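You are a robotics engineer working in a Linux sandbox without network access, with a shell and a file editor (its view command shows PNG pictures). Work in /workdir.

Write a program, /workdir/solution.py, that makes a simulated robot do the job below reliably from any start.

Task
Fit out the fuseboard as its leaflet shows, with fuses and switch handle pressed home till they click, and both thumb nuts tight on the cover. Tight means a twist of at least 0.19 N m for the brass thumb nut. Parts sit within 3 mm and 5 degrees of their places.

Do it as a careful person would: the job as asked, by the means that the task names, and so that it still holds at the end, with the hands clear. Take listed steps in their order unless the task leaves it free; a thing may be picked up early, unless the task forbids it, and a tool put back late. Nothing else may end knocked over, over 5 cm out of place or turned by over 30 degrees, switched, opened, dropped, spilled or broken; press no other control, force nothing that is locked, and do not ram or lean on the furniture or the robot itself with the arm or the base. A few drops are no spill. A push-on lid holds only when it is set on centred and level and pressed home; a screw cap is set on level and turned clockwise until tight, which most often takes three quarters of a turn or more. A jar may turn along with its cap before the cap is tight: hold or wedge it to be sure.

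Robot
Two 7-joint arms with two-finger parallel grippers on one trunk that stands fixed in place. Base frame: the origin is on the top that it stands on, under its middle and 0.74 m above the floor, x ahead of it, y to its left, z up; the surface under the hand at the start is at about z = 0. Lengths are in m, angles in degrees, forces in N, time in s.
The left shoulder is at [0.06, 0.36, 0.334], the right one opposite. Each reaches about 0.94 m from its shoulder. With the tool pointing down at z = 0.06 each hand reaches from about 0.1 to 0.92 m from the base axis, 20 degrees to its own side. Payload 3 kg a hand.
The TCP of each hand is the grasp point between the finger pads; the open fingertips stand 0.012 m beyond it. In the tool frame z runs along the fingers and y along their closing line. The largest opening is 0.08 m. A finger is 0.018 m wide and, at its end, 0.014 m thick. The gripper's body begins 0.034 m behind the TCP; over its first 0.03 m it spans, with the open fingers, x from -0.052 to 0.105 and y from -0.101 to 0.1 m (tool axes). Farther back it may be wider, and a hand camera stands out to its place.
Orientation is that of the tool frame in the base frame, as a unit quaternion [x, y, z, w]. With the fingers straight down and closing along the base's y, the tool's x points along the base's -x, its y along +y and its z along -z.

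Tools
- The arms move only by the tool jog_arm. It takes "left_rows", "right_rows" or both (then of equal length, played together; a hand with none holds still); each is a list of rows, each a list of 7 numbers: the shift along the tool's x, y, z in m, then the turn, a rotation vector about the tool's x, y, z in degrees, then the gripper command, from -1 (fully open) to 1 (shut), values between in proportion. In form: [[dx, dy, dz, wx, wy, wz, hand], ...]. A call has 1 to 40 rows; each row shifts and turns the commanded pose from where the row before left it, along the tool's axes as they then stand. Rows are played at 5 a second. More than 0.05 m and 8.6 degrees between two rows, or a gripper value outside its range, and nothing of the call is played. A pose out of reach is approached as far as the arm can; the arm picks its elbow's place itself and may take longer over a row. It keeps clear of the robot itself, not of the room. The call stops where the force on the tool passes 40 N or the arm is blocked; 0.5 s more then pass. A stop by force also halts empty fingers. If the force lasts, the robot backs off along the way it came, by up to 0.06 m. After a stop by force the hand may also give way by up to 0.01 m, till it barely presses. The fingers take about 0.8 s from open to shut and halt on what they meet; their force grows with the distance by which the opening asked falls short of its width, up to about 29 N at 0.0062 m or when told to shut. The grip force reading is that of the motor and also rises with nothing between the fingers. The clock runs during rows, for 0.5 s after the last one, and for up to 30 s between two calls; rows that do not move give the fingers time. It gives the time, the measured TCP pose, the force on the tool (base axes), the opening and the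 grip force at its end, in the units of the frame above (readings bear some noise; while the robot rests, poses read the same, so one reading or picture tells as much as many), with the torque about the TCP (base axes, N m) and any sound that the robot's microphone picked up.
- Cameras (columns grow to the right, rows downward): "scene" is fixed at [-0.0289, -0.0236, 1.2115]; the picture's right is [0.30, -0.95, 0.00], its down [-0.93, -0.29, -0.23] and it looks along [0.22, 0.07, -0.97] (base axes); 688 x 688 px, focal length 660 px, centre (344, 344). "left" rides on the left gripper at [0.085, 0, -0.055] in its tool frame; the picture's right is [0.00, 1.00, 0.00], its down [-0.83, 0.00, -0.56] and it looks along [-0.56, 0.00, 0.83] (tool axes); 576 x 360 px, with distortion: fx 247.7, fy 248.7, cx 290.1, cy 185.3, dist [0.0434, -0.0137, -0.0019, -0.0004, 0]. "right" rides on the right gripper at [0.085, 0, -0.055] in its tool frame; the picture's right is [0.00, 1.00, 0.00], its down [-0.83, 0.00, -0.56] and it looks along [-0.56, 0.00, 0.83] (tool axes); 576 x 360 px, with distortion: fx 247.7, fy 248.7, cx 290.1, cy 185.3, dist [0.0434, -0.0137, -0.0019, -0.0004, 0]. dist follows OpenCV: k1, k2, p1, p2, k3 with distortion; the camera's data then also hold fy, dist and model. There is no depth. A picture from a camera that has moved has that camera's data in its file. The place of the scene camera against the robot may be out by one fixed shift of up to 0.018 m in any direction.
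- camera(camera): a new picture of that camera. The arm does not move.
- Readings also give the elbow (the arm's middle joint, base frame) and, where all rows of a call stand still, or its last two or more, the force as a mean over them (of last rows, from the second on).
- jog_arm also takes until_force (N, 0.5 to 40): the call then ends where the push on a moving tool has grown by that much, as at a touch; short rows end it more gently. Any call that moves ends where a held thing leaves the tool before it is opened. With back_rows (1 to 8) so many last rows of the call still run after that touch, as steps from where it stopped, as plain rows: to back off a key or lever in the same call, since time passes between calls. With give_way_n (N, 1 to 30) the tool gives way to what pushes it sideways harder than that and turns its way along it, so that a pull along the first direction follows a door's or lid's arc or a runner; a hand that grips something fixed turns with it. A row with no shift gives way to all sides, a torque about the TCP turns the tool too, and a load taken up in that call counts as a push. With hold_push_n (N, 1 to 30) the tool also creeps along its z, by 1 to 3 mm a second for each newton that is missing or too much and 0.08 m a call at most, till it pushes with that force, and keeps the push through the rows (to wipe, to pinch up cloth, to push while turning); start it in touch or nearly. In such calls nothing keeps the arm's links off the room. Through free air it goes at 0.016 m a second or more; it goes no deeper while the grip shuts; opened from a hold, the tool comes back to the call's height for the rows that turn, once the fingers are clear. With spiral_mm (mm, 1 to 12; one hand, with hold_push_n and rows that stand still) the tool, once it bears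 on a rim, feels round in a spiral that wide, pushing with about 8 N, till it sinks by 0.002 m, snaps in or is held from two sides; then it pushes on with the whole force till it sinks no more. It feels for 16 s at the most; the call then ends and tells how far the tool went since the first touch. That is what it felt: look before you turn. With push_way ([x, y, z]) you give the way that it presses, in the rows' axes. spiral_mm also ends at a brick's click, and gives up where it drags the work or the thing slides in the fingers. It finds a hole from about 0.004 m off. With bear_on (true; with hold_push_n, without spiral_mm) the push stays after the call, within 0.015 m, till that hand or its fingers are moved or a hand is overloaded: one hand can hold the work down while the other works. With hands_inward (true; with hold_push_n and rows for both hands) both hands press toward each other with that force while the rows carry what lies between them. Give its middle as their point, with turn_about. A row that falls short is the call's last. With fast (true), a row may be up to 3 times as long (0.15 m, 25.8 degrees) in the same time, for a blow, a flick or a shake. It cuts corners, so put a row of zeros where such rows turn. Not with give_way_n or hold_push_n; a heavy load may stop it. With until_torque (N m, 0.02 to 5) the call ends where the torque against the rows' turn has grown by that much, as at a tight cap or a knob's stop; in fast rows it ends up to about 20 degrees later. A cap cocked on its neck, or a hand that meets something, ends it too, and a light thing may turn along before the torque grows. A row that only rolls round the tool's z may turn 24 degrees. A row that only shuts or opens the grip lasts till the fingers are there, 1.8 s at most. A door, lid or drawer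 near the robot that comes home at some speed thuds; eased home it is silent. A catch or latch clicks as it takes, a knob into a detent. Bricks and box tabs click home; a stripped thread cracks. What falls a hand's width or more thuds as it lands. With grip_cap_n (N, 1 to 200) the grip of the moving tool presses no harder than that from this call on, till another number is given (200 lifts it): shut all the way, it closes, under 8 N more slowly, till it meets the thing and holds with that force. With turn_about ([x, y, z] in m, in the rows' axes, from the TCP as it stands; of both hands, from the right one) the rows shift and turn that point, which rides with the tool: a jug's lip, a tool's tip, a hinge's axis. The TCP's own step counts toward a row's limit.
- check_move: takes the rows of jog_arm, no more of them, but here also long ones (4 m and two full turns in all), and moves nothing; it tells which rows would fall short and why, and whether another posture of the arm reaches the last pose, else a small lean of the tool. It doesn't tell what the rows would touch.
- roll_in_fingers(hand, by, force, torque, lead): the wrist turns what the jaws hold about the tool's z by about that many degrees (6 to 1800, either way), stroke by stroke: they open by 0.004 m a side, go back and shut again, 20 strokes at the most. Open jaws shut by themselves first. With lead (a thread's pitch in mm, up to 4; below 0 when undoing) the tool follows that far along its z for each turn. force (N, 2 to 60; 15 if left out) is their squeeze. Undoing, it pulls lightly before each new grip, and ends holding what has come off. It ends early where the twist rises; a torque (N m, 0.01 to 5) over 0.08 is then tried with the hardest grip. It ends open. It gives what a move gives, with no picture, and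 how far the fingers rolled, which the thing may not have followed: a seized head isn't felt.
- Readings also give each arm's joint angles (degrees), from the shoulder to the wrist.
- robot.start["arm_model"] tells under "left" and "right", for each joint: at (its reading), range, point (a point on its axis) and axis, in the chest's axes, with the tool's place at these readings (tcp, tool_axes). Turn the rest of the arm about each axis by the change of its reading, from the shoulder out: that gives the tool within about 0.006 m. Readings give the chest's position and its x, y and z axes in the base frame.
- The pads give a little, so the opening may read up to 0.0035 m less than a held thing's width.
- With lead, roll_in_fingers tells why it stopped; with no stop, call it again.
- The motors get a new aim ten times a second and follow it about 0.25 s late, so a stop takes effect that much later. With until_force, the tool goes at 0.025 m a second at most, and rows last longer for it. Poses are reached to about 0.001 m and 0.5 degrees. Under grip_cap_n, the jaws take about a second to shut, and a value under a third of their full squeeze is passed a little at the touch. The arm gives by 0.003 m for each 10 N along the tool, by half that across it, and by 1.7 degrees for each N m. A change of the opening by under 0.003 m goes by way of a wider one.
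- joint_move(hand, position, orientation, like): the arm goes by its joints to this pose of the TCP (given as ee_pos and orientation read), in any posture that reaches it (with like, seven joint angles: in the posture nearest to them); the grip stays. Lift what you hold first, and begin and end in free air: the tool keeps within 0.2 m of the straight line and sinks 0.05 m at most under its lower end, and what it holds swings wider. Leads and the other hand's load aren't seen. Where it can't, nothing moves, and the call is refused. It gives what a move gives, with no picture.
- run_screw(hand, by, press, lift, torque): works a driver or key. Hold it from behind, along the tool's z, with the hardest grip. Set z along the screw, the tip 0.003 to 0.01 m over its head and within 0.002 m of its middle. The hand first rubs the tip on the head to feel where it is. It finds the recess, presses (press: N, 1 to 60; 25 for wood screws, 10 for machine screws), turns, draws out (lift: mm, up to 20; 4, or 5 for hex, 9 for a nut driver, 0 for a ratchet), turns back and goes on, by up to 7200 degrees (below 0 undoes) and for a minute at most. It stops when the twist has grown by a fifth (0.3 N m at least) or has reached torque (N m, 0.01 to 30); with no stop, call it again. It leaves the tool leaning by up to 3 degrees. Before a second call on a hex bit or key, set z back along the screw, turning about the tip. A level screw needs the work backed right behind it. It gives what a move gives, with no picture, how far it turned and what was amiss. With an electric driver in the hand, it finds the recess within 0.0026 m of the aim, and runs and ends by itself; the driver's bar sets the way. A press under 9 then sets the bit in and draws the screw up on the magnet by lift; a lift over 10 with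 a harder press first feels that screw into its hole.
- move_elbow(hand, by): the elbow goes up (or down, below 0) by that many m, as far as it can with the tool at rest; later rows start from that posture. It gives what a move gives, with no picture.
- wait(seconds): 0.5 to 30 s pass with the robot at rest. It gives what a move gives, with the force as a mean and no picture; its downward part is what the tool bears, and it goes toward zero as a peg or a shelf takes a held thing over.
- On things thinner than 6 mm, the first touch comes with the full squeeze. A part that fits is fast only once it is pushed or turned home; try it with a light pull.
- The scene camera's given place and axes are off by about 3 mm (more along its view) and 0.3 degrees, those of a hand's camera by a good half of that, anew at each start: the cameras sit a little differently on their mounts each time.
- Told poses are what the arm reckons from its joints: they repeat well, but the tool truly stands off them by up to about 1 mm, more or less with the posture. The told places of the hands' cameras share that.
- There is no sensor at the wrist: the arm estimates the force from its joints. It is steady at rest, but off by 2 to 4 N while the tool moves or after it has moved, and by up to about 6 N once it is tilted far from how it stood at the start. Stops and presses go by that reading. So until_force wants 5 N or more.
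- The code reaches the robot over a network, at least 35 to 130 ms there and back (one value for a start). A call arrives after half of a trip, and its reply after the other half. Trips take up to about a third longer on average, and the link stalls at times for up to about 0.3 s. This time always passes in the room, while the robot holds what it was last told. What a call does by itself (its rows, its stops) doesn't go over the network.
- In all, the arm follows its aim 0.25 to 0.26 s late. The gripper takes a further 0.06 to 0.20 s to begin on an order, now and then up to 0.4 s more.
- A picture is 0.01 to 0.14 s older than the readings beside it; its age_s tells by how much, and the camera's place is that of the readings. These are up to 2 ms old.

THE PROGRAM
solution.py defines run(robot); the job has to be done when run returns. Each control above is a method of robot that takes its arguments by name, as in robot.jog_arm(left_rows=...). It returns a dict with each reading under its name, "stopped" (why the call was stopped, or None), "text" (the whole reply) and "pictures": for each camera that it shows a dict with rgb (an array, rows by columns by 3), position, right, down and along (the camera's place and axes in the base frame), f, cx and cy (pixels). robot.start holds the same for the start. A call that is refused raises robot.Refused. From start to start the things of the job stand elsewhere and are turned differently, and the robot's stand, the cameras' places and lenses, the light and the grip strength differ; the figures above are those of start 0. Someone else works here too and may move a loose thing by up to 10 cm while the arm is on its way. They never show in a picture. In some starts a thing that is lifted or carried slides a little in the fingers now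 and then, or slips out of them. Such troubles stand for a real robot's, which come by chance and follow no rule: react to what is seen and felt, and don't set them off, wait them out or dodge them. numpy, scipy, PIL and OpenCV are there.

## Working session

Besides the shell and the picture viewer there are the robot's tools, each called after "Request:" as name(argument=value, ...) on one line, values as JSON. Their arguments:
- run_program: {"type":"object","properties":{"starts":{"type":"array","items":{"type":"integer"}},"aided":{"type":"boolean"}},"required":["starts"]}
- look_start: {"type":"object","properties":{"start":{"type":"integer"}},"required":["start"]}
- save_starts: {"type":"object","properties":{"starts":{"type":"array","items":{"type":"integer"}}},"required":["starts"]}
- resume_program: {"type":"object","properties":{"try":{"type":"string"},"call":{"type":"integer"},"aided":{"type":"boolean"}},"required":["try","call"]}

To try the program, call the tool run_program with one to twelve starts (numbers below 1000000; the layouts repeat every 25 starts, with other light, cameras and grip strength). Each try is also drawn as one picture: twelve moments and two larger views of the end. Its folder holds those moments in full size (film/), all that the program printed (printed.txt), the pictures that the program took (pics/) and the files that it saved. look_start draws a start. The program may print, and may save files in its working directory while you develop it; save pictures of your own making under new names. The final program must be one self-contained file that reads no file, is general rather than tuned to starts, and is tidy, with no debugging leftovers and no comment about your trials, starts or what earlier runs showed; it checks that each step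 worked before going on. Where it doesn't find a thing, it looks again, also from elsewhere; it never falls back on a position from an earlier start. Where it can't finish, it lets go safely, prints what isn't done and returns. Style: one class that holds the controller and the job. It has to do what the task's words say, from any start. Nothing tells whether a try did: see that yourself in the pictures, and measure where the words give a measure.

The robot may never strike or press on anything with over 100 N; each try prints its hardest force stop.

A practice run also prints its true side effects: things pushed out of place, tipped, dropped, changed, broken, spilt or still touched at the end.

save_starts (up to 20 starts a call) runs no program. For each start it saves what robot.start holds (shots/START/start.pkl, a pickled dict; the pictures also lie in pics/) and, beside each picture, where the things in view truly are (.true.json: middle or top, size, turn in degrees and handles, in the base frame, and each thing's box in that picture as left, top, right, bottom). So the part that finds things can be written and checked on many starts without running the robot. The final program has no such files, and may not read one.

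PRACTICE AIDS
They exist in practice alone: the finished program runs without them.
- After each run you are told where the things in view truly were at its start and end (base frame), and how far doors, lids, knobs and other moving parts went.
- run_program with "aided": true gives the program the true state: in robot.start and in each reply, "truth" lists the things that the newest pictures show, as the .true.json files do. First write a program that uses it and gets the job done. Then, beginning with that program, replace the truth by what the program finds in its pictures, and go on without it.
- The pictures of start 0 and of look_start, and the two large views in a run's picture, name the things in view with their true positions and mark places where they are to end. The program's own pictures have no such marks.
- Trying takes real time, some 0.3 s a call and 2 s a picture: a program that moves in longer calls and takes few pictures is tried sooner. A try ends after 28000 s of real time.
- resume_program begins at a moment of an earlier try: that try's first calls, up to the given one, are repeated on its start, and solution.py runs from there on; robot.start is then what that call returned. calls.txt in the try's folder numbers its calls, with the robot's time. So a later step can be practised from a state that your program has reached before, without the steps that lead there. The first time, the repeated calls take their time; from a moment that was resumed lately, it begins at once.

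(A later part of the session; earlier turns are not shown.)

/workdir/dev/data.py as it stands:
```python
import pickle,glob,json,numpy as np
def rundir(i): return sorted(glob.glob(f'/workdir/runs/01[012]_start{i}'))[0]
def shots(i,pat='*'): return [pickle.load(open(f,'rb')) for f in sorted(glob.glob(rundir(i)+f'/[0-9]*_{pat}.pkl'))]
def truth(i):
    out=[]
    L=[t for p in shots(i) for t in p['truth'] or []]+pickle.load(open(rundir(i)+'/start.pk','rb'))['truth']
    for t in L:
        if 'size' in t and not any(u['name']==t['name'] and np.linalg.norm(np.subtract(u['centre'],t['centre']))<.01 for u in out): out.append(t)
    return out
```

```bash
cd /workdir; cat dev/tail.py dev/sum.py tmp/ed.py tmp/t6.py dev/x_self.py; cat dev/x_nut.py dev/x_roll.py
```

```text
# ================================================================ DEV ONLY
import os, pickle, time, traceback, functools, base64, zlib
np.set_printoptions(precision=4, suppress=True, linewidth=200)
_LOG = open("log.txt", "w")
_S = SimpleNamespace(n=0, depth=0, last=None, truth=None)
def L(*a):
    print("  " * _S.depth + " ".join(str(x) for x in a), file=_LOG, flush=True)
def P(pose):
    if pose is None: return "None"
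    return "(%.1f %.1f %.1f y%.1f l%.1f)" % (*pose[:3, 3] * 1e3, heading(pose), lean(pose))
def show(v):
    if isinstance(v, np.ndarray) and v.shape == (4, 4): return P(v)
    if isinstance(v, np.ndarray): return str(v.round(3)) if v.size < 8 else "arr%s" % (v.shape,)
    if isinstance(v, SimpleNamespace):
        if hasattr(v, "kind"): return "<%s %s %s %.2f>" % (v.paint, v.kind, P(v.pose), v.score)
        if hasattr(v, "pick"): return "<plan %s c%.1f pick%s hold%s open %.1f to%s>" % (v.hand, v.cost, P(v.pick.pose), P(v.hold), v.opening * 1e3, P(v.target))
        if hasattr(v, "hover"): return "<way %s>" % P(v.pose)
        return "<ns>"
    if isinstance(v, (list, tuple)): return "[%s]" % (", ".join(map(show, v)) if len(v) < 4 else len(v))
    if isinstance(v, float): return "%.4g" % v
    return str(v)
class Logged:
    def __init__(s, robot):
        s._r = robot; s.start = robot.start; s.Refused = robot.Refused; _S.last = robot.start
    def __getattr__(s, name):
        def call(**k):
            try: r = getattr(s._r, name)(**k)
            except s.Refused as e:
                L("REFUSED", name, str(e)[:200]); raise
            _S.n += 1
            if name == "camera":
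                h = k["camera"]; d = dict(r["pictures"][h]); d["cam"] = h; d["truth"] = _S.truth = r.get("truth")
                d["read"] = {a: b for a, b in _S.last.items() if a not in ("pictures", "truth")}
                pickle.dump(d, open("p%04d.pkl" % _S.n, "wb")); L("#%d" % _S.n, "camera", h)
            elif name == "check_move":
                if "every row" not in r["text"]: L("#%d" % _S.n, "check", r["text"][:200].replace("\n", " "))
            else:
                _S.last = r
                h = k.get("hand") or ("left" if "left_rows" in k else "right")
                pose = frame(Rotation.from_quat(r[h + "_orientation"]).as_matrix(), r[h + "_ee_pos"])
                L("#%d" % _S.n, "t%.0f" % r["clock"], name[:5], h[0], len(k.get(h + "_rows", [])) or "", "uf%s" % k["until_force"] if "until_force" in k else "", P(pose),
                  "F", r[h + "_wrist_force"], "Tz", r[h + "_wrist_torque"][2], "w%.1f" % (r[h + "_width"] * 1e3), *(["STOP", r["stopped"][:110]] if r["stopped"] else []), *(["HEARD", r["heard"]] if r.get("heard") else []))
            return r
        return call
def _trace(name, after=None):
    fn = getattr(Fitter, name)
    @functools.wraps(fn)
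    def wrapped(self, *a, **k):
        L(">", name, *map(show, a)); _S.depth += 1; t = time.process_time()
        try: r = fn(self, *a, **k)
        finally: _S.depth -= 1
        L("<", name, show(r), "%.1fs" % (time.process_time() - t) if time.process_time() - t > 1 else "", after(self, r, *a) if after else "")
        return r
    setattr(Fitter, name, wrapped)
def truth_err(thing, pose):
    c = centre_of(thing, pose)
    ts = [t for t in _S.truth or [] if "size" in t and thing.kind in t["name"]]
    if not ts: return ""
    t = min(ts, key=lambda t: np.linalg.norm(c - t["centre"]))
    return "TRUE err %s yaw %s tilt %s z %s" % (((c - t["centre"]) * 1e3).round(1), t.get("yaw"), t.get("tilt"), t.get("foot_top_z"))
def _things(self, r, *a):
    for t in self.things: L("   ", show(t), "seated" * (t.seat is not None))
    for h in HANDS: L("    mount", h, self.mounts[h].error[:3, 3] * 1e3, Rotation.from_matrix(self.mounts[h].error[:3, :3]).as_rotvec(degrees=True))
    return ""
def _load(self, r, hand):
    t = self.loads[hand]
    return "hold %s score %.2f %s" % (P(t.hold), t.score, truth_err(t, self.tool(hand) @ t.hold))
for _n, _a in dict(survey=_things, search=_things, plan_to_seat=None, plan_detour=None, way_to=None, fetch=None, set_down=None, put_aside=None, press_home=None, insert=None,
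                   is_seated=lambda s, r, h, t, f: show(t) + truth_err(t, s.board.pose @ f), measure_load=_load,
                   measure_board=lambda s, r, v: "score %.2f" % s.board.score, find_board_again=None, install=None, tighten=None, take_hold_of_nut=None, stand_clear=None).items():
    if hasattr(Fitter, _n): _trace(_n, _a)
_observe = Fitter.observe
def observe(self, views, *a, **k):
    before = [(t.pose, t.score) for t in self.things]; t0 = time.process_time()
    r = _observe(self, views, *a, **k)
    for t, (p, sc) in zip(self.things, before):
        if t.pose is not p:
            L("  obs", show(t), "" if p is None or t.pose is None else "moved %.1f %.1f" % (apart(p, t.pose) * 1e3, angle(p, t.pose)), "NEW" * (p is None), "LOST" * (t.pose is None))
    if time.process_time() - t0 > 1.5: L("  observe took %.1f" % (time.process_time() - t0))
    return r
Fitter.observe = observe
_travel = Fitter.travel
def travel(self, hand, goal):
    r = _travel(self, hand, goal)
    if not r: L("TRAVEL FAILED", hand, np.degrees(goal).round(0), "from", np.degrees(self.posture(hand)).round(0))
    return r
Fitter.travel = travel
def dump_state(self):
    d = {k: v for k, v in self.__dict__.items() if k not in ("robot", "readings")}
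    shapes = [t.shape for t in self.things]
    for t in self.things: t.shape = None
    pickle.dump(d, open("ck%04d.pkl" % _S.n, "wb"))
    for t, s in zip(self.things, shapes): t.shape = s
    L("CHECKPOINT", _S.n)
for _n in ("install", "tighten"):
    def _ck(fn):
        def wrapped(self, *a, **k):
            dump_state(self); return fn(self, *a, **k)
        return wrapped
    if hasattr(Fitter, _n): setattr(Fitter, _n, _ck(getattr(Fitter, _n)))
def restore(robot, blob, n):
    f = Fitter.__new__(Fitter); f.__dict__.update(pickle.loads(zlib.decompress(base64.b64decode(blob))))
    f.robot, f.readings = robot, robot.start; _S.n = n
    for t in f.things: t.shape = SHAPES[t.kind]
    return f
_run = run
def run(robot):
    robot = Logged(robot); L(os.getcwd())
    try:
        if "experiment" in globals(): experiment(robot)
        elif "BLOB" in globals():
            f = restore(robot, BLOB, BLOB_N); f.carry_on(); f.stand_clear()
        else: _run(robot)
    except Exception:
        L(traceback.format_exc()); print(traceback.format_exc()[-700:])
    print("calls", _S.n, "clock", _S.last["clock"], "cpu %.0f" % time.process_time())
"""sum.py RUN [from to]: condensed log"""
import sys,re,glob
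d=glob.glob('/workdir/runs/'+sys.argv[1]+'*')[0] if '_' not in sys.argv[1] else '/workdir/runs/'+sys.argv[1]
n=t=0; lo,hi=(int(sys.argv[2]),int(sys.argv[3])) if len(sys.argv)>3 else (0,10**9); full=len(sys.argv)>4
cur=''; 
for l in open(d+'/log.txt'):
    s=l.strip(); m=re.match(r'#(\d+)(?: t(\d+))?',s)
    if m: n=int(m[1]); t=int(m[2] or t)
    if not lo<=n<=hi: continue
    if full:
        if not s.startswith(('> measure','> plan','> way_to')) and 'camera' not in s: print(s[:int(sys.argv[4])].replace('jog_a ','').replace(', ',' '))
        continue
    if s.startswith('> install'): print(cur); cur='#%d t%d %s:'%(n,t,s[10:])
    elif s.startswith('> tighten'): cur+=' TIGHTEN'
    elif s.startswith('< plan_to_seat <') : m=re.search(r'plan (\w)\w+ (c\S+) pick\((\S+) (\S+) \S+ \S+ l([\d.]+)',s); cur+=' %s%.0f'%(m[1],180-float(m[5]))
    elif s.startswith('< plan_detour'): cur+=' DETOUR'+('' if '<plan' in s else '-None')
    elif s.startswith('< measure_load'): cur+=' h'+re.search(r'score (\S+)',s)[1][1:]
    elif s.startswith('< measure_board'): cur+=' b'+re.search(r'score (\S+)',s)[1][1:]
    elif s.startswith('< is_seated'): cur+=' s'+re.search(r' (-?\d\.\d\d)>',s)[1][1:]+('' if 'True' in s[:20] else ' NOTSEATED#%d'%n)
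    elif s.startswith('<') and re.match(r'< \w+ (False|None)',s) and s.split()[1] not in('put_aside','search','tighten','stand_clear','find_board_again'): cur+=' %s-FAIL#%d'%(s.split()[1],n)
    elif s.startswith(('> search','> put_aside','> find_board','> set_down')): cur+=' %s#%d'%(s.split()[1].upper(),n)
    elif s.startswith('REFUSED'): cur+=' REFUSED#%d'%n
    elif s.startswith('TRAVEL'): cur+=' NOTRAVEL#%d'%n
    elif 'HEARD' in s: cur+=' <%s>'%s.split('HEARD')[1].strip()[:30]
    elif 'STOP' in s and 'uf' not in s and 'roll' not in s: cur+=' STOP#%d(%s)'%(n,s.split('STOP')[1][:40])
    elif 'LOST' in s and t>100: cur+=' LOST#%d(%s)'%(n,' '.join(s.split()[1:3])[1:])
    elif 'NEW' in s and t>100: cur+=' NEW#%d(%s)'%(n,' '.join(s.split()[1:3])[1:])
    elif s.startswith('#') and ' check ' in s: cur+=' CHECK#%d'%n
    elif s.startswith('Traceback'): cur+=' TRACEBACK'
if not full: print(cur); print('#%d t%d'%(n,t))
def sub(f,a,b,n=1):
    f='/workdir/src/'+f if '/' not in f else f
    s=open(f).read(); assert s.count(a)>=1,(f,a[:70]); open(f,'w').write(s.replace(a,b) if n==0 else s.replace(a,b,n))
def method(name,new,f='/workdir/src/e_class.py',ind='    '):
    "replace a def (up to the next def/comment at the same level)"
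    import re
    s=open(f).read(); m=re.search(r'^%sdef %s\(.*?(?=^%s(def |# ----)|^(def|class) |^# ----|^[A-Z]|\Z)'%(ind,name,ind),s,re.S|re.M); assert m,name
    old=m.group(0); tail=old[len(old.rstrip('\n')):]
    open(f,'w').write(s[:m.start()]+(new.strip('\n')+tail if new.strip() else '')+s[m.end():])
def func(name,new,f): method(name,new,'/workdir/src/'+f,'')
import sys; sys.path.insert(0,'dev')
from lib import *
exec(open('src/e_class.py').read())
def world(i):
    st=pickle.load(open(f'shots/{i}/start.pkl','rb')); f=Fitter(SimpleNamespace(start=st)); f.unseen=NOTHING
    for k,p,pose in pickle.load(open(f'tmp/world{i}.pkl','rb')):
        t=[t for t in f.things if t.kind==k][0] if k in PATCHES else f.add(k,p); t.pose=pose
    if i==13: [t for t in f.things if t.kind=='carrier' and lean(t.pose)>170][0].pose=shift(.056,.197)@turn('z',[t for t in truth(13) if abs(t['centre'][0]-.056)<.002][0]['yaw'])
    f.readings=dict(st)
    f.table=ConvexHull(np.vstack([apply(t.pose,t.shape.corners)[:,:2] for t in f.known()]))
    for h in HANDS: f.readings[h+'_joint angles']=np.degrees(f.parked[h])
    return f
def steps():
    return [(k,c,shift(x*MM,0,SEATS[k][0]*MM)) for k in('shield','carrier') for c,x in zip(ORDER,WAYS)]+[('handle','orange',shift(.13,0,.0705)),('cover','brown',shift(-.03,0,.0585))]+[('nut','brass',shift(x*MM,0,.1143)) for x in STUDS]
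def descr(d):
    sk=angle(d.pick.pose@d.hold,d.thing.pose)
    return '%s%.0f'%(d.hand[0],180-lean(d.pick.pose))+('' if d.direct else '>%.0f w%.0f'%(180-lean(d.target@inverse(d.hold)),d.width*1e3))+(' skew%.0f'%sk)*int(sk>1)+('!%.0f'%d.cost)*int(d.cost>3.5)+(' q5=%.0f'%np.degrees(d.pick.posture[4]))*int(abs(d.pick.posture[4])>1.5)
if __name__=='__main__':
  for i in map(int,sys.argv[1:]):
    f=world(i); s='%2d'%i; t0=time.time(); worst=0
    for k,c,seat in steps():
        ts=sorted([t for t in f.things if t.kind==k and t.paint==c and t.seat is None],key=lambda t:lean(t.pose)>20)
        for n in range(4):
            t1=time.time(); d=f.plan_next_move(ts,seat); worst=max(worst,time.time()-t1); t=d.thing if d else ts[0]
            if d is None: s+=' [%s %s (%.2f,%.2f) lean %.0f FAIL]'%(c,k,*t.pose[:2,3],lean(t.pose)); break
            for h in HANDS: f.readings[h+'_joint angles']=np.degrees(d.pick.posture if h==d.hand else f.parked[h])
            if d.direct: s+=' '+descr(d); break
            s+=' [%s %s (%.2f,%.2f) l%.0f: %s to (%.2f,%.2f) l%.0f]'%(c[0],k[:2],*t.pose[:2,3],lean(t.pose),descr(d),*d.target[:2,3],lean(d.target)); t.pose=d.target
        t.seat=seat; t.pose=f.board.pose@seat
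    print(s,'%.0fs/%.0f'%(time.time()-t0,worst),flush=True)
def experiment(robot):
    f = Fitter(robot); R = robot._r; out = []
    f.park("right"); f.park("left")
    def probe(hand, poses, tag):
        rows = []; at = f.tool(hand)
        for p in poses:
            m = inverse(at) @ p; rows.append([*m[:3, 3].tolist(), *Rotation.from_matrix(m[:3, :3]).as_rotvec(degrees=True).tolist(), 0.0]); at = p
        try: t = R.check_move(**{hand + "_rows": rows})["text"]
        except R.Refused as e: t = "REFUSED " + str(e)
        out.append(dict(tag=tag, hand=hand, poses=poses, text=t, q={h: f.posture(h) for h in HANDS}))
    f.unseen = NOTHING
    f.grip("left", 0.04)
    for yaw in (0, -90, 180, 90):
        p = pointing_down((0.4, -0.25, 0.33), yaw)
        q = f.postures_for("left", p, hand_boxes(.04), f.obstacles("left"), 0.01); f.travel("left", q[0])
        for z, pitch in product((0.02, 0.06, 0.12, 0.185), (0, 20, -20)):
            probe("left", [pointing_down((0.06 + r * np.cos(.4), -0.36 + r * np.sin(.4), z), yaw + 23, pitch) for r in np.arange(0.36, 0.07, -0.01)], ("far", yaw, z, pitch))
    for yaw in (0, -90, 180, 90):
        p = pointing_down((0.45, 0.36, 0.33), yaw)
        q = f.postures_for("left", p, hand_boxes(.04), f.obstacles("left"), 0.01); f.travel("left", q[0])
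        for z, tilt in product((0.02, 0.06, 0.12, 0.185), (0, 15, 30, 45)):
            probe("left", [shift(0.06 + r, 0.36, z) @ turn("y", tilt) @ pointing_down((0, 0, 0), yaw) for r in np.arange(0.36, 0.07, -0.01)], ("own", yaw, z, tilt))
    pickle.dump((out, f.arms), open("probe.pkl", "wb"))
def tighten(self, nut):
    hand, way = self.take_hold_of_nut(nut)
    R = self.robot
    def jog(rows, **k):
        self.note(R.jog_arm(**{hand + "_rows": rows}, **k))
    self.glide(hand, way.low)
    view = self.look(hand); b = self.measure_board(view); self.move_board(b)
    goal = frame(way.pose[:3, :3], nut.pose[:3, 3] + [0, 0, NUT_GRIP])
    self.glide(hand, goal, step=0.01)
    L([(k, v) for k, v in self.readings.items() if "allow" in k], self.readings[hand + "_joint angles"])
    def nutstate():
        self.look(hand); L("NUT", [(t["centre"], t["yaw"], t["foot_top_z"]) for t in _S.truth if "nut" in t["name"]])
    if nut.seat[0, 3] < 0:
        for by in (1440, 1800):
            r = R.roll_in_fingers(hand=hand, by=by, force=15, torque=0.3, lead=1.0); self.note(r)
            L([l for l in r["text"].split("\n") if not l.startswith(("left", "right", "chest"))]); nutstate()
        self.aims[hand] = self.tool(hand)
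    else:
        allow = [v for k, v in self.readings.items() if "allow" in k and k.startswith(hand)][0]
        back = int((-allow[1] - 10) // 24)
        if back > 0: jog([[0, 0, 0, 0, 0, -24, 0.1]] * back)
        for s in range(12):
            jog([[0, 0, 0, 0, 0, 0, 1]])
            jog([[0, 0, 0.001 / 15, 0, 0, 24, 1]] * 9, until_torque=0.15)
            stop = self.readings["stopped"]
            L([(k, v) for k, v in self.readings.items() if "allow" in k], self.readings[hand + "_joint angles"])
            if stop: nutstate()
            if stop and s > 6: break
            jog([[0, 0, 0, 0, 0, 0, 0.1]]); jog([[0, 0, 0, 0, 0, -24, 0.1]] * 9)
        jog([[0, 0, 0, 0, 0, 0, 0.1]]); jog([[0, 0, 0, 0, 0, -24, 0.1]] * 3)
    nutstate()
    jog([[0, 0, 0, 0, 0, -2, 0.1]] * 2); jog([[0, 0, 0, 0, 0, 2, 0.1]] * 2)
    jog([[0, 0, 0, 0, 0, 0, 1]])
    for s in range(14):
        jog([[0, 0, 0, 0, 0, 3, 1]] + [[0, 0, 0, 0, 0, 0, 1]] * 2)
        L(self.readings[hand + "_wrist_torque"], self.readings[hand + "_finger_force"]); nutstate()
    jog([[0, 0, 0, 0, 0, 0, 0.1]]); nutstate()
    self.aims[hand] = self.tool(hand); self.withdraw(hand, way)
Fitter.tighten = tighten
def experiment(robot):
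    hand = "right"
    def short(r): return [l for l in r["text"].split("\n") if not l.startswith(("left", "chest", "right_o", "right_elb"))]
    def nutstate():
        robot.camera(camera=hand); L("NUT", [(t["centre"], t["yaw"], t["foot_top_z"]) for t in _S.truth if "nut" in t["name"]])
    def jog(rows, **k): return robot.jog_arm(**{hand + "_rows": rows}, **k)
    L(list(robot.start.keys()))
    jog([[0, 0, 0, 0, 0, -24, 0.1]] * 9); nutstate()
    for by, torque in ((150, 0.08), (150, 0.08), (150, 0.08), (150, 0.08), (150, 0.22), (150, 0.22), (60, 0.3), (60, 0.5)):
        r = robot.roll_in_fingers(hand=hand, by=by, force=15, torque=torque, lead=1.0)
        L("ROLL", by, torque, short(r), {k: v for k, v in r.items() if not k.startswith(("left", "right", "chest", "text", "truth", "pictures"))}); nutstate()
        n = int(max(0, r[hand + "_joint angles"][6] + 100) // 24)
        if n: jog([[0, 0, 0, 0, 0, -24, 0.1]] * n)
    jog([[0, 0, 0, 0, 0, 0, 1]])
    for s in range(12):
        r = jog([[0, 0, 0, 0, 0, 4, 1]] + [[0, 0, 0, 0, 0, 0, 1]] * 2); nutstate()
    jog([[0, 0, 0, 0, 0, 0, 0.1]])
    for cap in (4, 8, 12, 16, 20, 25):
        jog([[0, 0, 0, 0, 0, 0, 1]] * 8, grip_cap_n=cap)
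        r = jog([[0, 0, 0, 0, 0, -4, 1]] * 4); L("cap", cap, r[hand + "_finger_force"]); nutstate()
        jog([[0, 0, 0, 0, 0, 0, 0.1]]); jog([[0, 0, 0, 0, 0, 16, 0.1]])
```

```bash
cd /workdir; cat dev/lib.py dev/x_fun.py; ls runs; cat tmp/v1.py tmp/v2.py | head -60
```

```text
import sys,glob,time,pickle,numpy as np,cv2
sys.path.insert(0,'/workdir/dev')
from data import *
np.set_printoptions(precision=3,suppress=True,linewidth=170)
for _f in sorted(glob.glob('/workdir/src/[a-d]_*.py')): exec(compile(open(_f).read(),_f,'exec'))
def tool_of(r,h): return frame(Rotation.from_quat(r[h+'_orientation']).as_matrix(),r[h+'_ee_pos'])
def arms_of(st): return {h:arm_chain(st['arm_model'][h],np.array(st['chest position'])) for h in HANDS}
def new_mounts(): return {h:SimpleNamespace(shifts=[],error=np.eye(4),table=np.full(3,135.)) for h in HANDS}
def screens_of(arms,r,h):
    o=HANDS[h=='left']
    return np.concatenate([moved(tool_of(r,h),hand_boxes(r[h+'_width'])[:4]),moved(tool_of(r,o),hand_boxes(r[o+'_width'])),MAST]+[np.concatenate([arms[k].base,link_boxes(arms[k],np.radians(r[k+'_joint angles'])[None])[0][:4 if k==h else 6]]) for k in HANDS])
def views_of(i,pat='survey',mounts=None):
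    arms=arms_of(pickle.load(open(rundir(i)+'/start.pk','rb'))); mounts=mounts or new_mounts()
    out=[]
    extra=[]
    if pat=='survey':
        st=pickle.load(open(f'/workdir/shots/{i}/start.pkl','rb')); extra=[dict(st['pictures'][h],cam=h,read=st) for h in HANDS]
    for p in shots(i,pat)+extra:
        v=make_view(p,tool_of(p['read'],p['cam']),mounts[p['cam']],screens_of(arms,p['read'],p['cam'])); v.rgb=p['rgb']; v.hand=p['cam']; v.read=p['read']; out.append(v)
    return out,mounts
NO=np.zeros((0,5,4))
def draw(view,items,sc=1,screens=NO):
    im=cv2.resize(view.rgb[:,:,::-1].copy(),None,fx=sc,fy=sc,interpolation=cv2.INTER_CUBIC)
    for shape,pose in items:
        e=outline(view,shape,pose,screens)
        for u,b in zip(e.pixels,e.bounds): cv2.circle(im,tuple(np.round((u+.5)*sc-.5).astype(int)),int(sc>1.5),(0,255,0) if b else (255,0,255),-1)
    return im[::-1,::-1].copy()
def tile(ims,cols,out='/workdir/tmp/a.png'):
    ims=list(ims)
    while len(ims)%cols: ims.append(ims[0]*0)
    cv2.imwrite(out,np.vstack([np.hstack(ims[i:i+cols]) for i in range(0,len(ims),cols)]))
def mk(kind,paint=None,pose=None): return SimpleNamespace(kind=kind,paint=paint,shape=SHAPES[kind],pose=pose,score=0)
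ORDER=['red','blue','white','green','white','yellow']
def kit(): return [mk('shield',c) for c in ORDER]+[mk('carrier',c) for c in ORDER]+[mk('handle','orange'),mk('nut','brass'),mk('nut','brass')]
def bigs(i,V):
    import os
    f=f'/workdir/tmp/big{i}.pkl'
    if not os.path.exists(f):
        pickle.dump({k:fit_edges(V,SHAPES[k],sweep(V,k)[1],[10,10,.01,.01,.01,4],NO,(6,5,4,3,2)) for k in PATCHES},open(f,'wb'))
    return [mk(k,None,p) for k,p in pickle.load(open(f,'rb')).items()]
def tname(t):
    w=t['name'].split(); return (w[-1],{'handle':'orange'}.get(w[-1],w[0]))
def pic(run,n,mounts=None):
    import os
    d=glob.glob('/workdir/runs/'+run)[0]; p=pickle.load(open(f'{d}/p{n:04d}.pkl','rb'))
    cks=[f for f in sorted(glob.glob(d+'/ck*.pkl'))]; ck=pickle.load(open(([f for f in cks if int(f[-8:-4])<=n] or cks[:1])[-1],'rb'))
    for t in ck['things']: t.shape=SHAPES[t.kind]
    if not hasattr(ck['mounts']['left'],'shifts'): [setattr(m,'shifts',[]) for m in ck['mounts'].values()]
    v=make_view(p,tool_of(p['read'],p['cam']),ck['mounts'][p['cam']],screens_of(ck['arms'],p['read'],p['cam'])); v.rgb=p['rgb']; v.hand=p['cam']; v.read=p['read']; v.truth=p['truth']; v.ck=SimpleNamespace(**ck)
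    return v
import re
def held_cases(run,most=2):
    "(picture number, kind, paint, planned hold, index of the measure since the pick)"
    out=[]; k=0; lines=open(glob.glob('/workdir/runs/'+run)[0]+'/log.txt').read().split('\n')
    for i,l in enumerate(lines):
        m=re.search(r'> fetch <(\w+) (\w+) .*hold\((\S+) (\S+) (\S+) y(\S+) l([\d.]+)\)',l)
        if m:
            paint,kind=m[1],m[2]; x,y,z,yw,ln=map(float,m.groups()[2:]); k=0
            c=[shift(x*MM,y*MM,z*MM)@turn('y',s*ln)@turn('z',a) for s in(1,-1) for a in(0,90,180,270)]
            c=[h for h in c if abs((heading(h)-yw+180)%360-180)<10]; hold=min(c,key=lambda h:np.linalg.norm(np.cross(unit(h[:3,3]),h[:3,2])))
        if '> measure_load' in l:
            if k<most: out.append((int(re.search(r'#(\d+)',lines[i+1])[1]),kind,paint,hold,k))
            k+=1
    return out
_insert = Fitter.insert
MODE = os.getcwd().split("start")[-1]
def insert(self, hand, seat):
    thing = self.loads[hand]
    if thing.kind not in ("carrier", "handle"): return _insert(self, hand, seat)
    way = self.way_to(hand, self.targets_at(thing, seat), 0.019)
    fitted = inverse(self.board.pose) @ way.target
    def F(): return np.array(self.readings[hand + "_wrist_force"]) @ self.board.pose[:3, :3]
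    def st(tag, f0): L("ST", tag, "at", ((self.tool(hand) - goal)[:3, 3] @ self.board.pose[:3, :3] * 1e3).round(1), "dF", (F() - f0).round(1), self.readings.get("heard") or "")
    if MODE == "0": offs = [(0, 0), (0, 0), (1, 0), (-1, 0), (1.7, 0), (-1.7, 0), (2.5, 0), (-2.5, 0), (3.5, 0), (0, 1), (0, -1), (0, 1.7), (0, -1.7), (0, 2.5), (0, -2.5), (1.7, 1.7)]
    else: offs = [(0, 0), (0, 0), (2.5, 0), (-2.5, 0), (0, 2), (0, -2), (2, 2), (-3.5, 0)]
    for k, off in enumerate(offs):
        board = self.measure_board(self.measure_load(hand)); self.move_board(board)
        goal = board @ fitted @ inverse(thing.hold); aim = board @ shift(*np.array(off) * MM) @ fitted @ inverse(thing.hold)
        if k == 0:
            self.glide(hand, raised(goal, 0.019)); continue
        self.glide(hand, raised(aim, 0.014)); self.glide(hand, raised(aim, 0.0095), step=0.003); f0 = F(); L("ST ---", thing.kind, off); st("free", 0 * f0)
        if MODE == "0":
            for z in (6.0, 5.0, 4.0, 3.0):
                self.glide(hand, raised(aim, z * MM), step=0.002); st("z%.0f" % z, f0)
                if (self.tool(hand) - goal)[2, 3] < 4.5 * MM: break
        else:
            self.glide(hand, raised(aim, 0.0045), step=0.002, until_force=5); st("touch", f0)
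            t0 = self.readings["clock"]
            self.note(self.robot.jog_arm(**{hand + "_rows": [[0] * 6 + [1]] * 3}, hold_push_n=9, spiral_mm=4)); self.aims[hand] = self.tool(hand)
            st("spiral %.1fs" % (self.readings["clock"] - t0), f0); L("ST", [l for l in self.readings["text"].split("\n") if not l.startswith(("left", "right", "chest", "clock", "stops"))])
        if self.sounds: L("ST sounds", self.sounds); self.sounds.clear()
        self.glide(hand, raised(self.aims[hand], 0.015), step=0.005)
    return _insert(self, hand, seat)
Fitter.insert = insert
_carry = Fitter.carry_on
def carry_on(self):
    self.to_do = self.to_do[-3:] if MODE == "3" else [self.to_do[7], self.to_do[12]]
    _carry(self)
Fitter.carry_on = carry_on
003_start4
004_start4
005_start4
006_start4
007_start13
008_start4
009_start4
010_start0
010_start1
010_start2
010_start4
010_start5
010_start6
011_start10
011_start11
011_start12
011_start13
011_start14
011_start15
011_start3
011_start7
011_start8
011_start9
012_start16
012_start17
012_start18
012_start19
012_start20
012_start21
012_start22
012_start23
012_start24
013_start0
014_start0
014_start3
015_start1
015_start3
016_start0
016_start3
016_start8
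017_start3
018_start3
019_start19
import sys; sys.path.insert(0,'tmp')
from t6 import *
def upto(i,test):
    f=world(i)
    for k,c,seat in steps():
        t=[t for t in f.things if t.kind==k and t.paint==c and t.seat is None][0]
        if test(t): return f,t,seat
        t.seat=seat; t.pose=f.board.pose@seat
def near(x,y): return lambda t: np.hypot(t.pose[0,3]-x,t.pose[1,3]-y)<.012
CASES=[(1,.16,.26),(2,.33,.10),(2,.22,-.32),(4,.10,.48),(5,.27,.37),(9,.28,.44),(17,.37,.41),(17,.36,.5),(21,.23,.37),(19,.2,-.29),(20,.21,-.3),(14,.21,.11)]
if __name__=='__main__':
  for i,x,y in CASES:
    f,t,seat=upto(i,near(x,y)); print(i,t.kind,t.pose[:3,3],'low corner %.1f'%(apply(t.pose,t.shape.corners)[:,2].min()*1e3),'up',t.pose[:3,2],'base',f.arms['left'].point[0,:2])
    around=np.concatenate([boxes_of(f.known(t)),TABLE,MAST]+[a.base for a in f.arms.values()])
    s=''
    for pitch in (0,10,-10,20,-20,28,-28,33,-33,40,48,52,56):
        n=0;ok=''
        for w,tools,costs in grasps_on(t.shape,t.pose,pitch,True):
            g=clearance(moved(tools,hand_boxes(w+.005)),around,.01); c=costs+crowding(g)
            if np.isfinite(c).any():
                k=c.argmin(); n+=1
                for h in HANDS:
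                    if f.descent(h,tools[k],.04,w+.005,moved(inverse(tools[k])@t.pose,t.shape.boxes),f.obstacles(h,t)): ok+=h[0]
        s+=' %d:%d%s'%(pitch,n,ok[:4])
    print('   ',s,len(f.free_spots(t,t.pose[:3,3])),flush=True)
import sys; sys.path.insert(0,'tmp')
from v1 import *
def top(f,t,extra=(),R=.19,S=380):
    im=np.full((S,S,3),255,np.uint8); c=t.pose[:2,3]
    def px(p): return np.int32(np.round((p[:,:2]-c)[:,::-1]*-S/2/R+S/2))
    def bx(b,col):
        h=b[4,:3]; P=apply(b[:4],np.array(list(product((1,-1),repeat=3)))*h); r=b[4,3]
        P=np.vstack([P+r*np.array([np.cos(a),np.sin(a),0]) for a in np.arange(0,6.28,.4)]); cv2.polylines(im,[cv2.convexHull(px(P))],True,col,1,cv2.LINE_AA)
    for u in f.known():
        for b in moved(u.pose,u.shape.boxes): bx(b,(0,0,255) if u is t else (0,0,0))
    for b in np.concatenate([MAST]+[a.base for a in f.arms.values()]): bx(b,(255,0,0))
    for b in extra: bx(b,(0,160,0))
    return im
if __name__=='__main__':
    ims=[]
    for i,x,y in CASES:
        f,t,seat=upto(i,near(x,y)); im=top(f,t); cv2.putText(im,str(i),(5,20),0,.7,(0,0,0),2); ims.append(im)
    tile(ims,4)
```

View /workdir/start0/pics/000_scene.png

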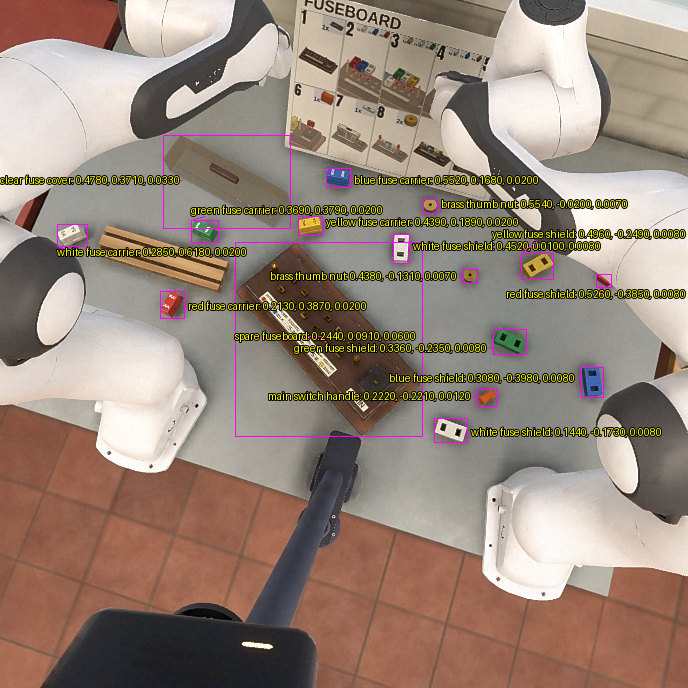

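```bash
cd /workdir; grep -h "^ *ST" runs/014_start3/log.txt | cut -c1-260 | head -40; echo; python dev/sum.py 016_start0 | cut -c1-400;  python dev/sum.py 016_start8 | cut -c1-400
```

```text
#37 t79 carrier blue -78: r0 STOP#51( stopped in row 4 (right hand): the held) fetch-FAIL#51 SEARCH#51 NEW#59(blue carrier) plan_to_seat-FAIL#59 DETOUR-None SEARCH#59 NEW#64(blue carrier) r0 h.88 b.67 h.88 b.69 h.88 b.68 h.88 b.67 h.88 b.68 h.89 b.67 h.88 b.68 h.88 b.66 h.88 b.67 h.88 b.66 h.88 b.69 h.86 b.68 h.86 b.69 h.74 b.67 h.82 b.64 h.83 b.67 h.86 b.68 h.89 b.67 press_home-FAIL#213 h.87 b.68
#234 t321 handle orange 130: l20 REFUSED#238 NOTRAVEL#238 fetch-FAIL#238 l20 h.89 b.64 h.92 b.57 h.92 b.59 h.91 b.59 h.92 b.58 h.88 b.56 h.87 b.57 h.87 b.58 h.87 b.57 h.88 b.58 h.82 b.54 h.83 b.58 h.84 b.55 h.84 b.59 h.83 b.53 h.84 b.58 h.83 b.66 h.84 b.58 <snap> b.61 s.92
#378 t460

#37 t78 carrier blue -78: r0 h.77 b.57 h.79 b.51 STOP#61( stopped in row 3 (right hand): it sank ) h.73 b.51 <snap> <pop> h.71 b.52 <snap> <pop> h.72 b.50 STOP#79( stopped in row 3 (right hand): it sank ) h.80 b.52 h.78 b.51 STOP#91( stopped in row 3 (right hand): it sank ) h.75 b.55 STOP#97( stopped in row 3 (right hand): it sank ) h.76 b.54 h.76 b.57 press_home-FAIL#109 h.77 b.56 press_home-FAIL
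#492 t827 handle orange 130: r0 h.74 b.50 h.77 b.42 <snap> <pop> h.78 b.40 <snap> <pop> h.78 b.42 <snap> <pop> h.77 b.41 <snap> <pop> h.78 b.41 <snap> <pop> h.78 b.42 <snap> <pop> h.78 b.42 <snap> <pop> h.75 b.49 h.78 b.43 <snap> b.45 s.88
#565 t916
```

```bash
cd /workdir; grep -h "^ *ST" runs/016_start8/log.txt | sed 's/^ *//' | cut -c1-330 | head -36; echo; python dev/sum.py 016_start8 100 125 170
```

```text
ST --- carrier (0, 0)
ST free at [-0.6 -0.2 10.2] dF [-1.1  1.1  3.2] 
ST touch at [-0.8 -0.1  7.1] dF [ 0.7 -1.1 -0.4] 
ST spiral 10.3s at [0.9 0.6 2.8] dF [ 1.8 -0.6 -1.6] 
ST ['the right tool went since the first touch: [0.0007, -0.0016, -0.0031]', 'stopped in row 3 (right hand): it sank and bears again, or is held from two sides; the commanded pose is now the measured one']
ST --- carrier (2.5, 0)
ST free at [ 1.4 -0.3 10.5] dF [0.9 0.6 0.5] 
ST touch at [ 1.3 -0.1  7.6] dF [-0.3 -0.7  1.1] 
ST spiral 11.9s at [0.8 0.1 1.2] dF [-1.9  0.4  0.8] snap
ST ['the right tool went since the first touch: [0.0002, 0.0001, -0.0048]', 'heard: snap', 'stopped in row 3 (right hand): it sank and bears again, or is held from two sides; the commanded pose is now the measured one']
ST sounds ['snap']
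ST --- carrier (-2.5, 0)
ST free at [-2.3  0.2  9.5] dF [0.6 0.6 3.1] 
ST touch at [-2.9  0.5  8. ] dF [ 0.   0.3 -0.3] 
ST spiral 12.4s at [0.1 1.2 0.5] dF [-0.4 -0.3  0.1] snap
ST ['the right tool went since the first touch: [0.0011, -0.0029, -0.0077]', 'heard: snap', 'stopped in row 3 (right hand): it sank and bears again, or is held from two sides; the commanded pose is now the measured one']
ST sounds ['pop', 'snap']
ST --- carrier (0, 2)
ST free at [-0.6  0.9 10.4] dF [-0.6 -1.5  3.5] 
ST touch at [-0.7  1.   6.9] dF [ 0.5  0.9 -0.7] 
ST spiral 8.6s at [-1.1  1.9  3.9] dF [ 1.   3.4 -2.1] 
ST ['the right tool went since the first touch: [0.0006, 0.0005, -0.0029]', 'stopped in row 3 (right hand): it sank and bears again, or is held from two sides; the commanded pose is now the measured one']
ST sounds ['pop']
ST --- carrier (0, -2)
ST free at [ 0.1 -2.  10. ] dF [-0.  -0.5  2.7] 
ST touch at [ 0.1 -3.8  4.1] dF [ 0.2 -4.   1. ] 
ST spiral 16.0s at [  4.2 -14.3  -1.7] dF [-2.4  2.7  6. ] 
ST ['the right tool went since the first touch: [-0.0097, -0.0052, -0.0006]']
ST --- carrier (2, 2)
ST free at [1.7 0.3 7.2] dF [-0.2  0.2  6.8] 
ST touch at [0.7 0.5 5.8] dF [-1.8  0.4 -4.6] 
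ST spiral 9.6s at [1.2 1.1 2.7] dF [-0.9 -0.4 -4.4] 
ST ['the right tool went since the first touch: [0.0008, 0.0, -0.0031]', 'stopped in row 3 (right hand): it sank and bears again, or is held from two sides; the commanded pose is now the measured one']
ST --- carrier (-3.5, 0)
ST free at [-4.4 -0.4  9.9] dF [0.2 1.  2.8] 
ST touch at [-4.6 -0.3  8.2] dF [-0.  -0.3  0.4] 

< measure_load <ns>  hold (-2.4 0.3 36.4 y-89.8 l176.0) score 0.76 TRUE err [-0.3 -1.  -0.5] yaw -87.0 tilt 0 z [0.149 0.188]
< measure_board (331.9 147.7 -0.4 y-86.7 l0.2)  score 0.54
#102 t248 r 4  (326.8 225.8 119.2 y3.6 l176.0) F [-0.7 0.3 1.9] Tz -0.04 w17.3
< measure_load <ns>  hold (-2.4 0.3 36.4 y-89.8 l176.0) score 0.76 TRUE err [ 0.  -0.5  0.2] yaw -87.0 tilt 0 z [0.083 0.122]
< measure_board (331.8 147.3 -0.8 y-86.7 l0.1)  score 0.57
#104 t249 r 1  (327.3 225.3 112.6 y3.4 l176.1) F [-0.2 0.3 1.6] Tz -0.02 w17.3
> press_home right (327.1 225.3 99.5 y3.5 l175.9) True
#105 t251 r 5 uf14 (327.5 226.2 106.1 y3.6 l175.9) F [0.7 -1.9 8.5] Tz -0.07 w17.3
#106 t252 r 1  (327.5 226.2 106.1 y3.6 l175.9) F [0.7 -1.8 8.4] Tz -0.06 w17.3
#107 t253 r 1  (327.6 226.2 106.0 y3.6 l176.0) F [-2.0 -2.6 11.4] Tz -0.14 w17.3
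#108 t253 r 1  (327.5 226.2 105.9 y3.4 l175.9) F [-0.9 -5.3 15.7] Tz -0.13 w17.3
#109 t254 r 1  (327.6 226.2 105.8 y3.5 l176.0) F [-3.2 -7.8 18.3] Tz -0.18 w17.3
< press_home False
#110 t255 r 3  (327.6 225.4 118.5 y3.4 l176.1) F [0.9 -0.3 0.4] Tz -0.11 w17.3
< measure_load <ns>  hold (-2.4 0.3 36.4 y-89.8 l176.0) score 0.77 TRUE err [-0.2 -0.9  0.5] yaw -87.0 tilt 0 z [0.082 0.121]
< measure_board (332.0 147.2 -1.1 y-86.7 l0.2)  score 0.56
#112 t256 r 1  (327.2 225.5 111.8 y3.4 l176.1) F [0.3 -0.7 1.3] Tz -0.01 w17.3
> press_home right (327.3 225.1 99.2 y3.5 l175.9) True
#113 t258 r 5 uf14 (327.5 226.3 106.0 y3.6 l176.0) F [-1.2 -1.3 8.7] Tz -0.14 w17.3
#114 t259 r 1  (327.5 226.3 106.0 y3.6 l176.0) F [-1.4 -1.3 8.7] Tz -0.16 w17.3
#115 t260 r 1  (327.5 226.3 105.8 y3.6 l176.0) F [-2.0 -3.0 11.8] Tz -0.18 w17.3
#116 t261 r 2  (327.6 226.2 105.6 y3.6 l176.0) F [-2.7 -4.7 15.9] Tz -0.19 w17.3
#117 t262 r 1  (327.3 226.0 105.3 y3.6 l176.1) F [-3.3 -5.7 18.0] Tz -0.19 w17.3
< press_home False
#118 t263 r 3  (327.6 225.5 118.2 y3.4 l176.0) F [0.8 -0.1 0.3] Tz -0.08 w17.3
< measure_load <ns>  hold (-2.4 0.3 36.4 y-89.8 l176.0) score 0.77 TRUE err [-0.2 -0.8  0.2] yaw -87.0 tilt 0 z [0.082 0.121]
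< measure_board (332.0 147.3 -1.1 y-86.7 l0.1)  score 0.56
#120 t264 r 1  (327.2 224.5 112.4 y3.4 l176.1) F [-0.5 -0.1 1.0] Tz -0.03 w17.3
> press_home right (327.3 224.1 99.2 y3.5 l175.9) True
#121 t266 r 6 uf14 (327.3 225.3 105.2 y3.4 l176.1) F [-2.0 -2.7 9.3] Tz 0.0 w17.3
#122 t266 r 1  (327.3 225.3 105.2 y3.4 l176.1) F [-1.9 -2.4 8.8] Tz -0.03 w17.3
#123 t267 r 1  (327.2 225.3 104.4 y3.4 l176.1) F [-2.9 -1.9 11.4] Tz 0.01 w17.3
#124 t268 r 2  (327.4 225.4 103.7 y3.4 l176.1) F [-3.4 -4.1 15.3] Tz -0.04 w17.3
#125 t269 r 1  (327.3 225.2 101.4 y3.4 l176.1) F [-2.7 -3.1 13.5] Tz -0.12 w17.3
< press_home False
```

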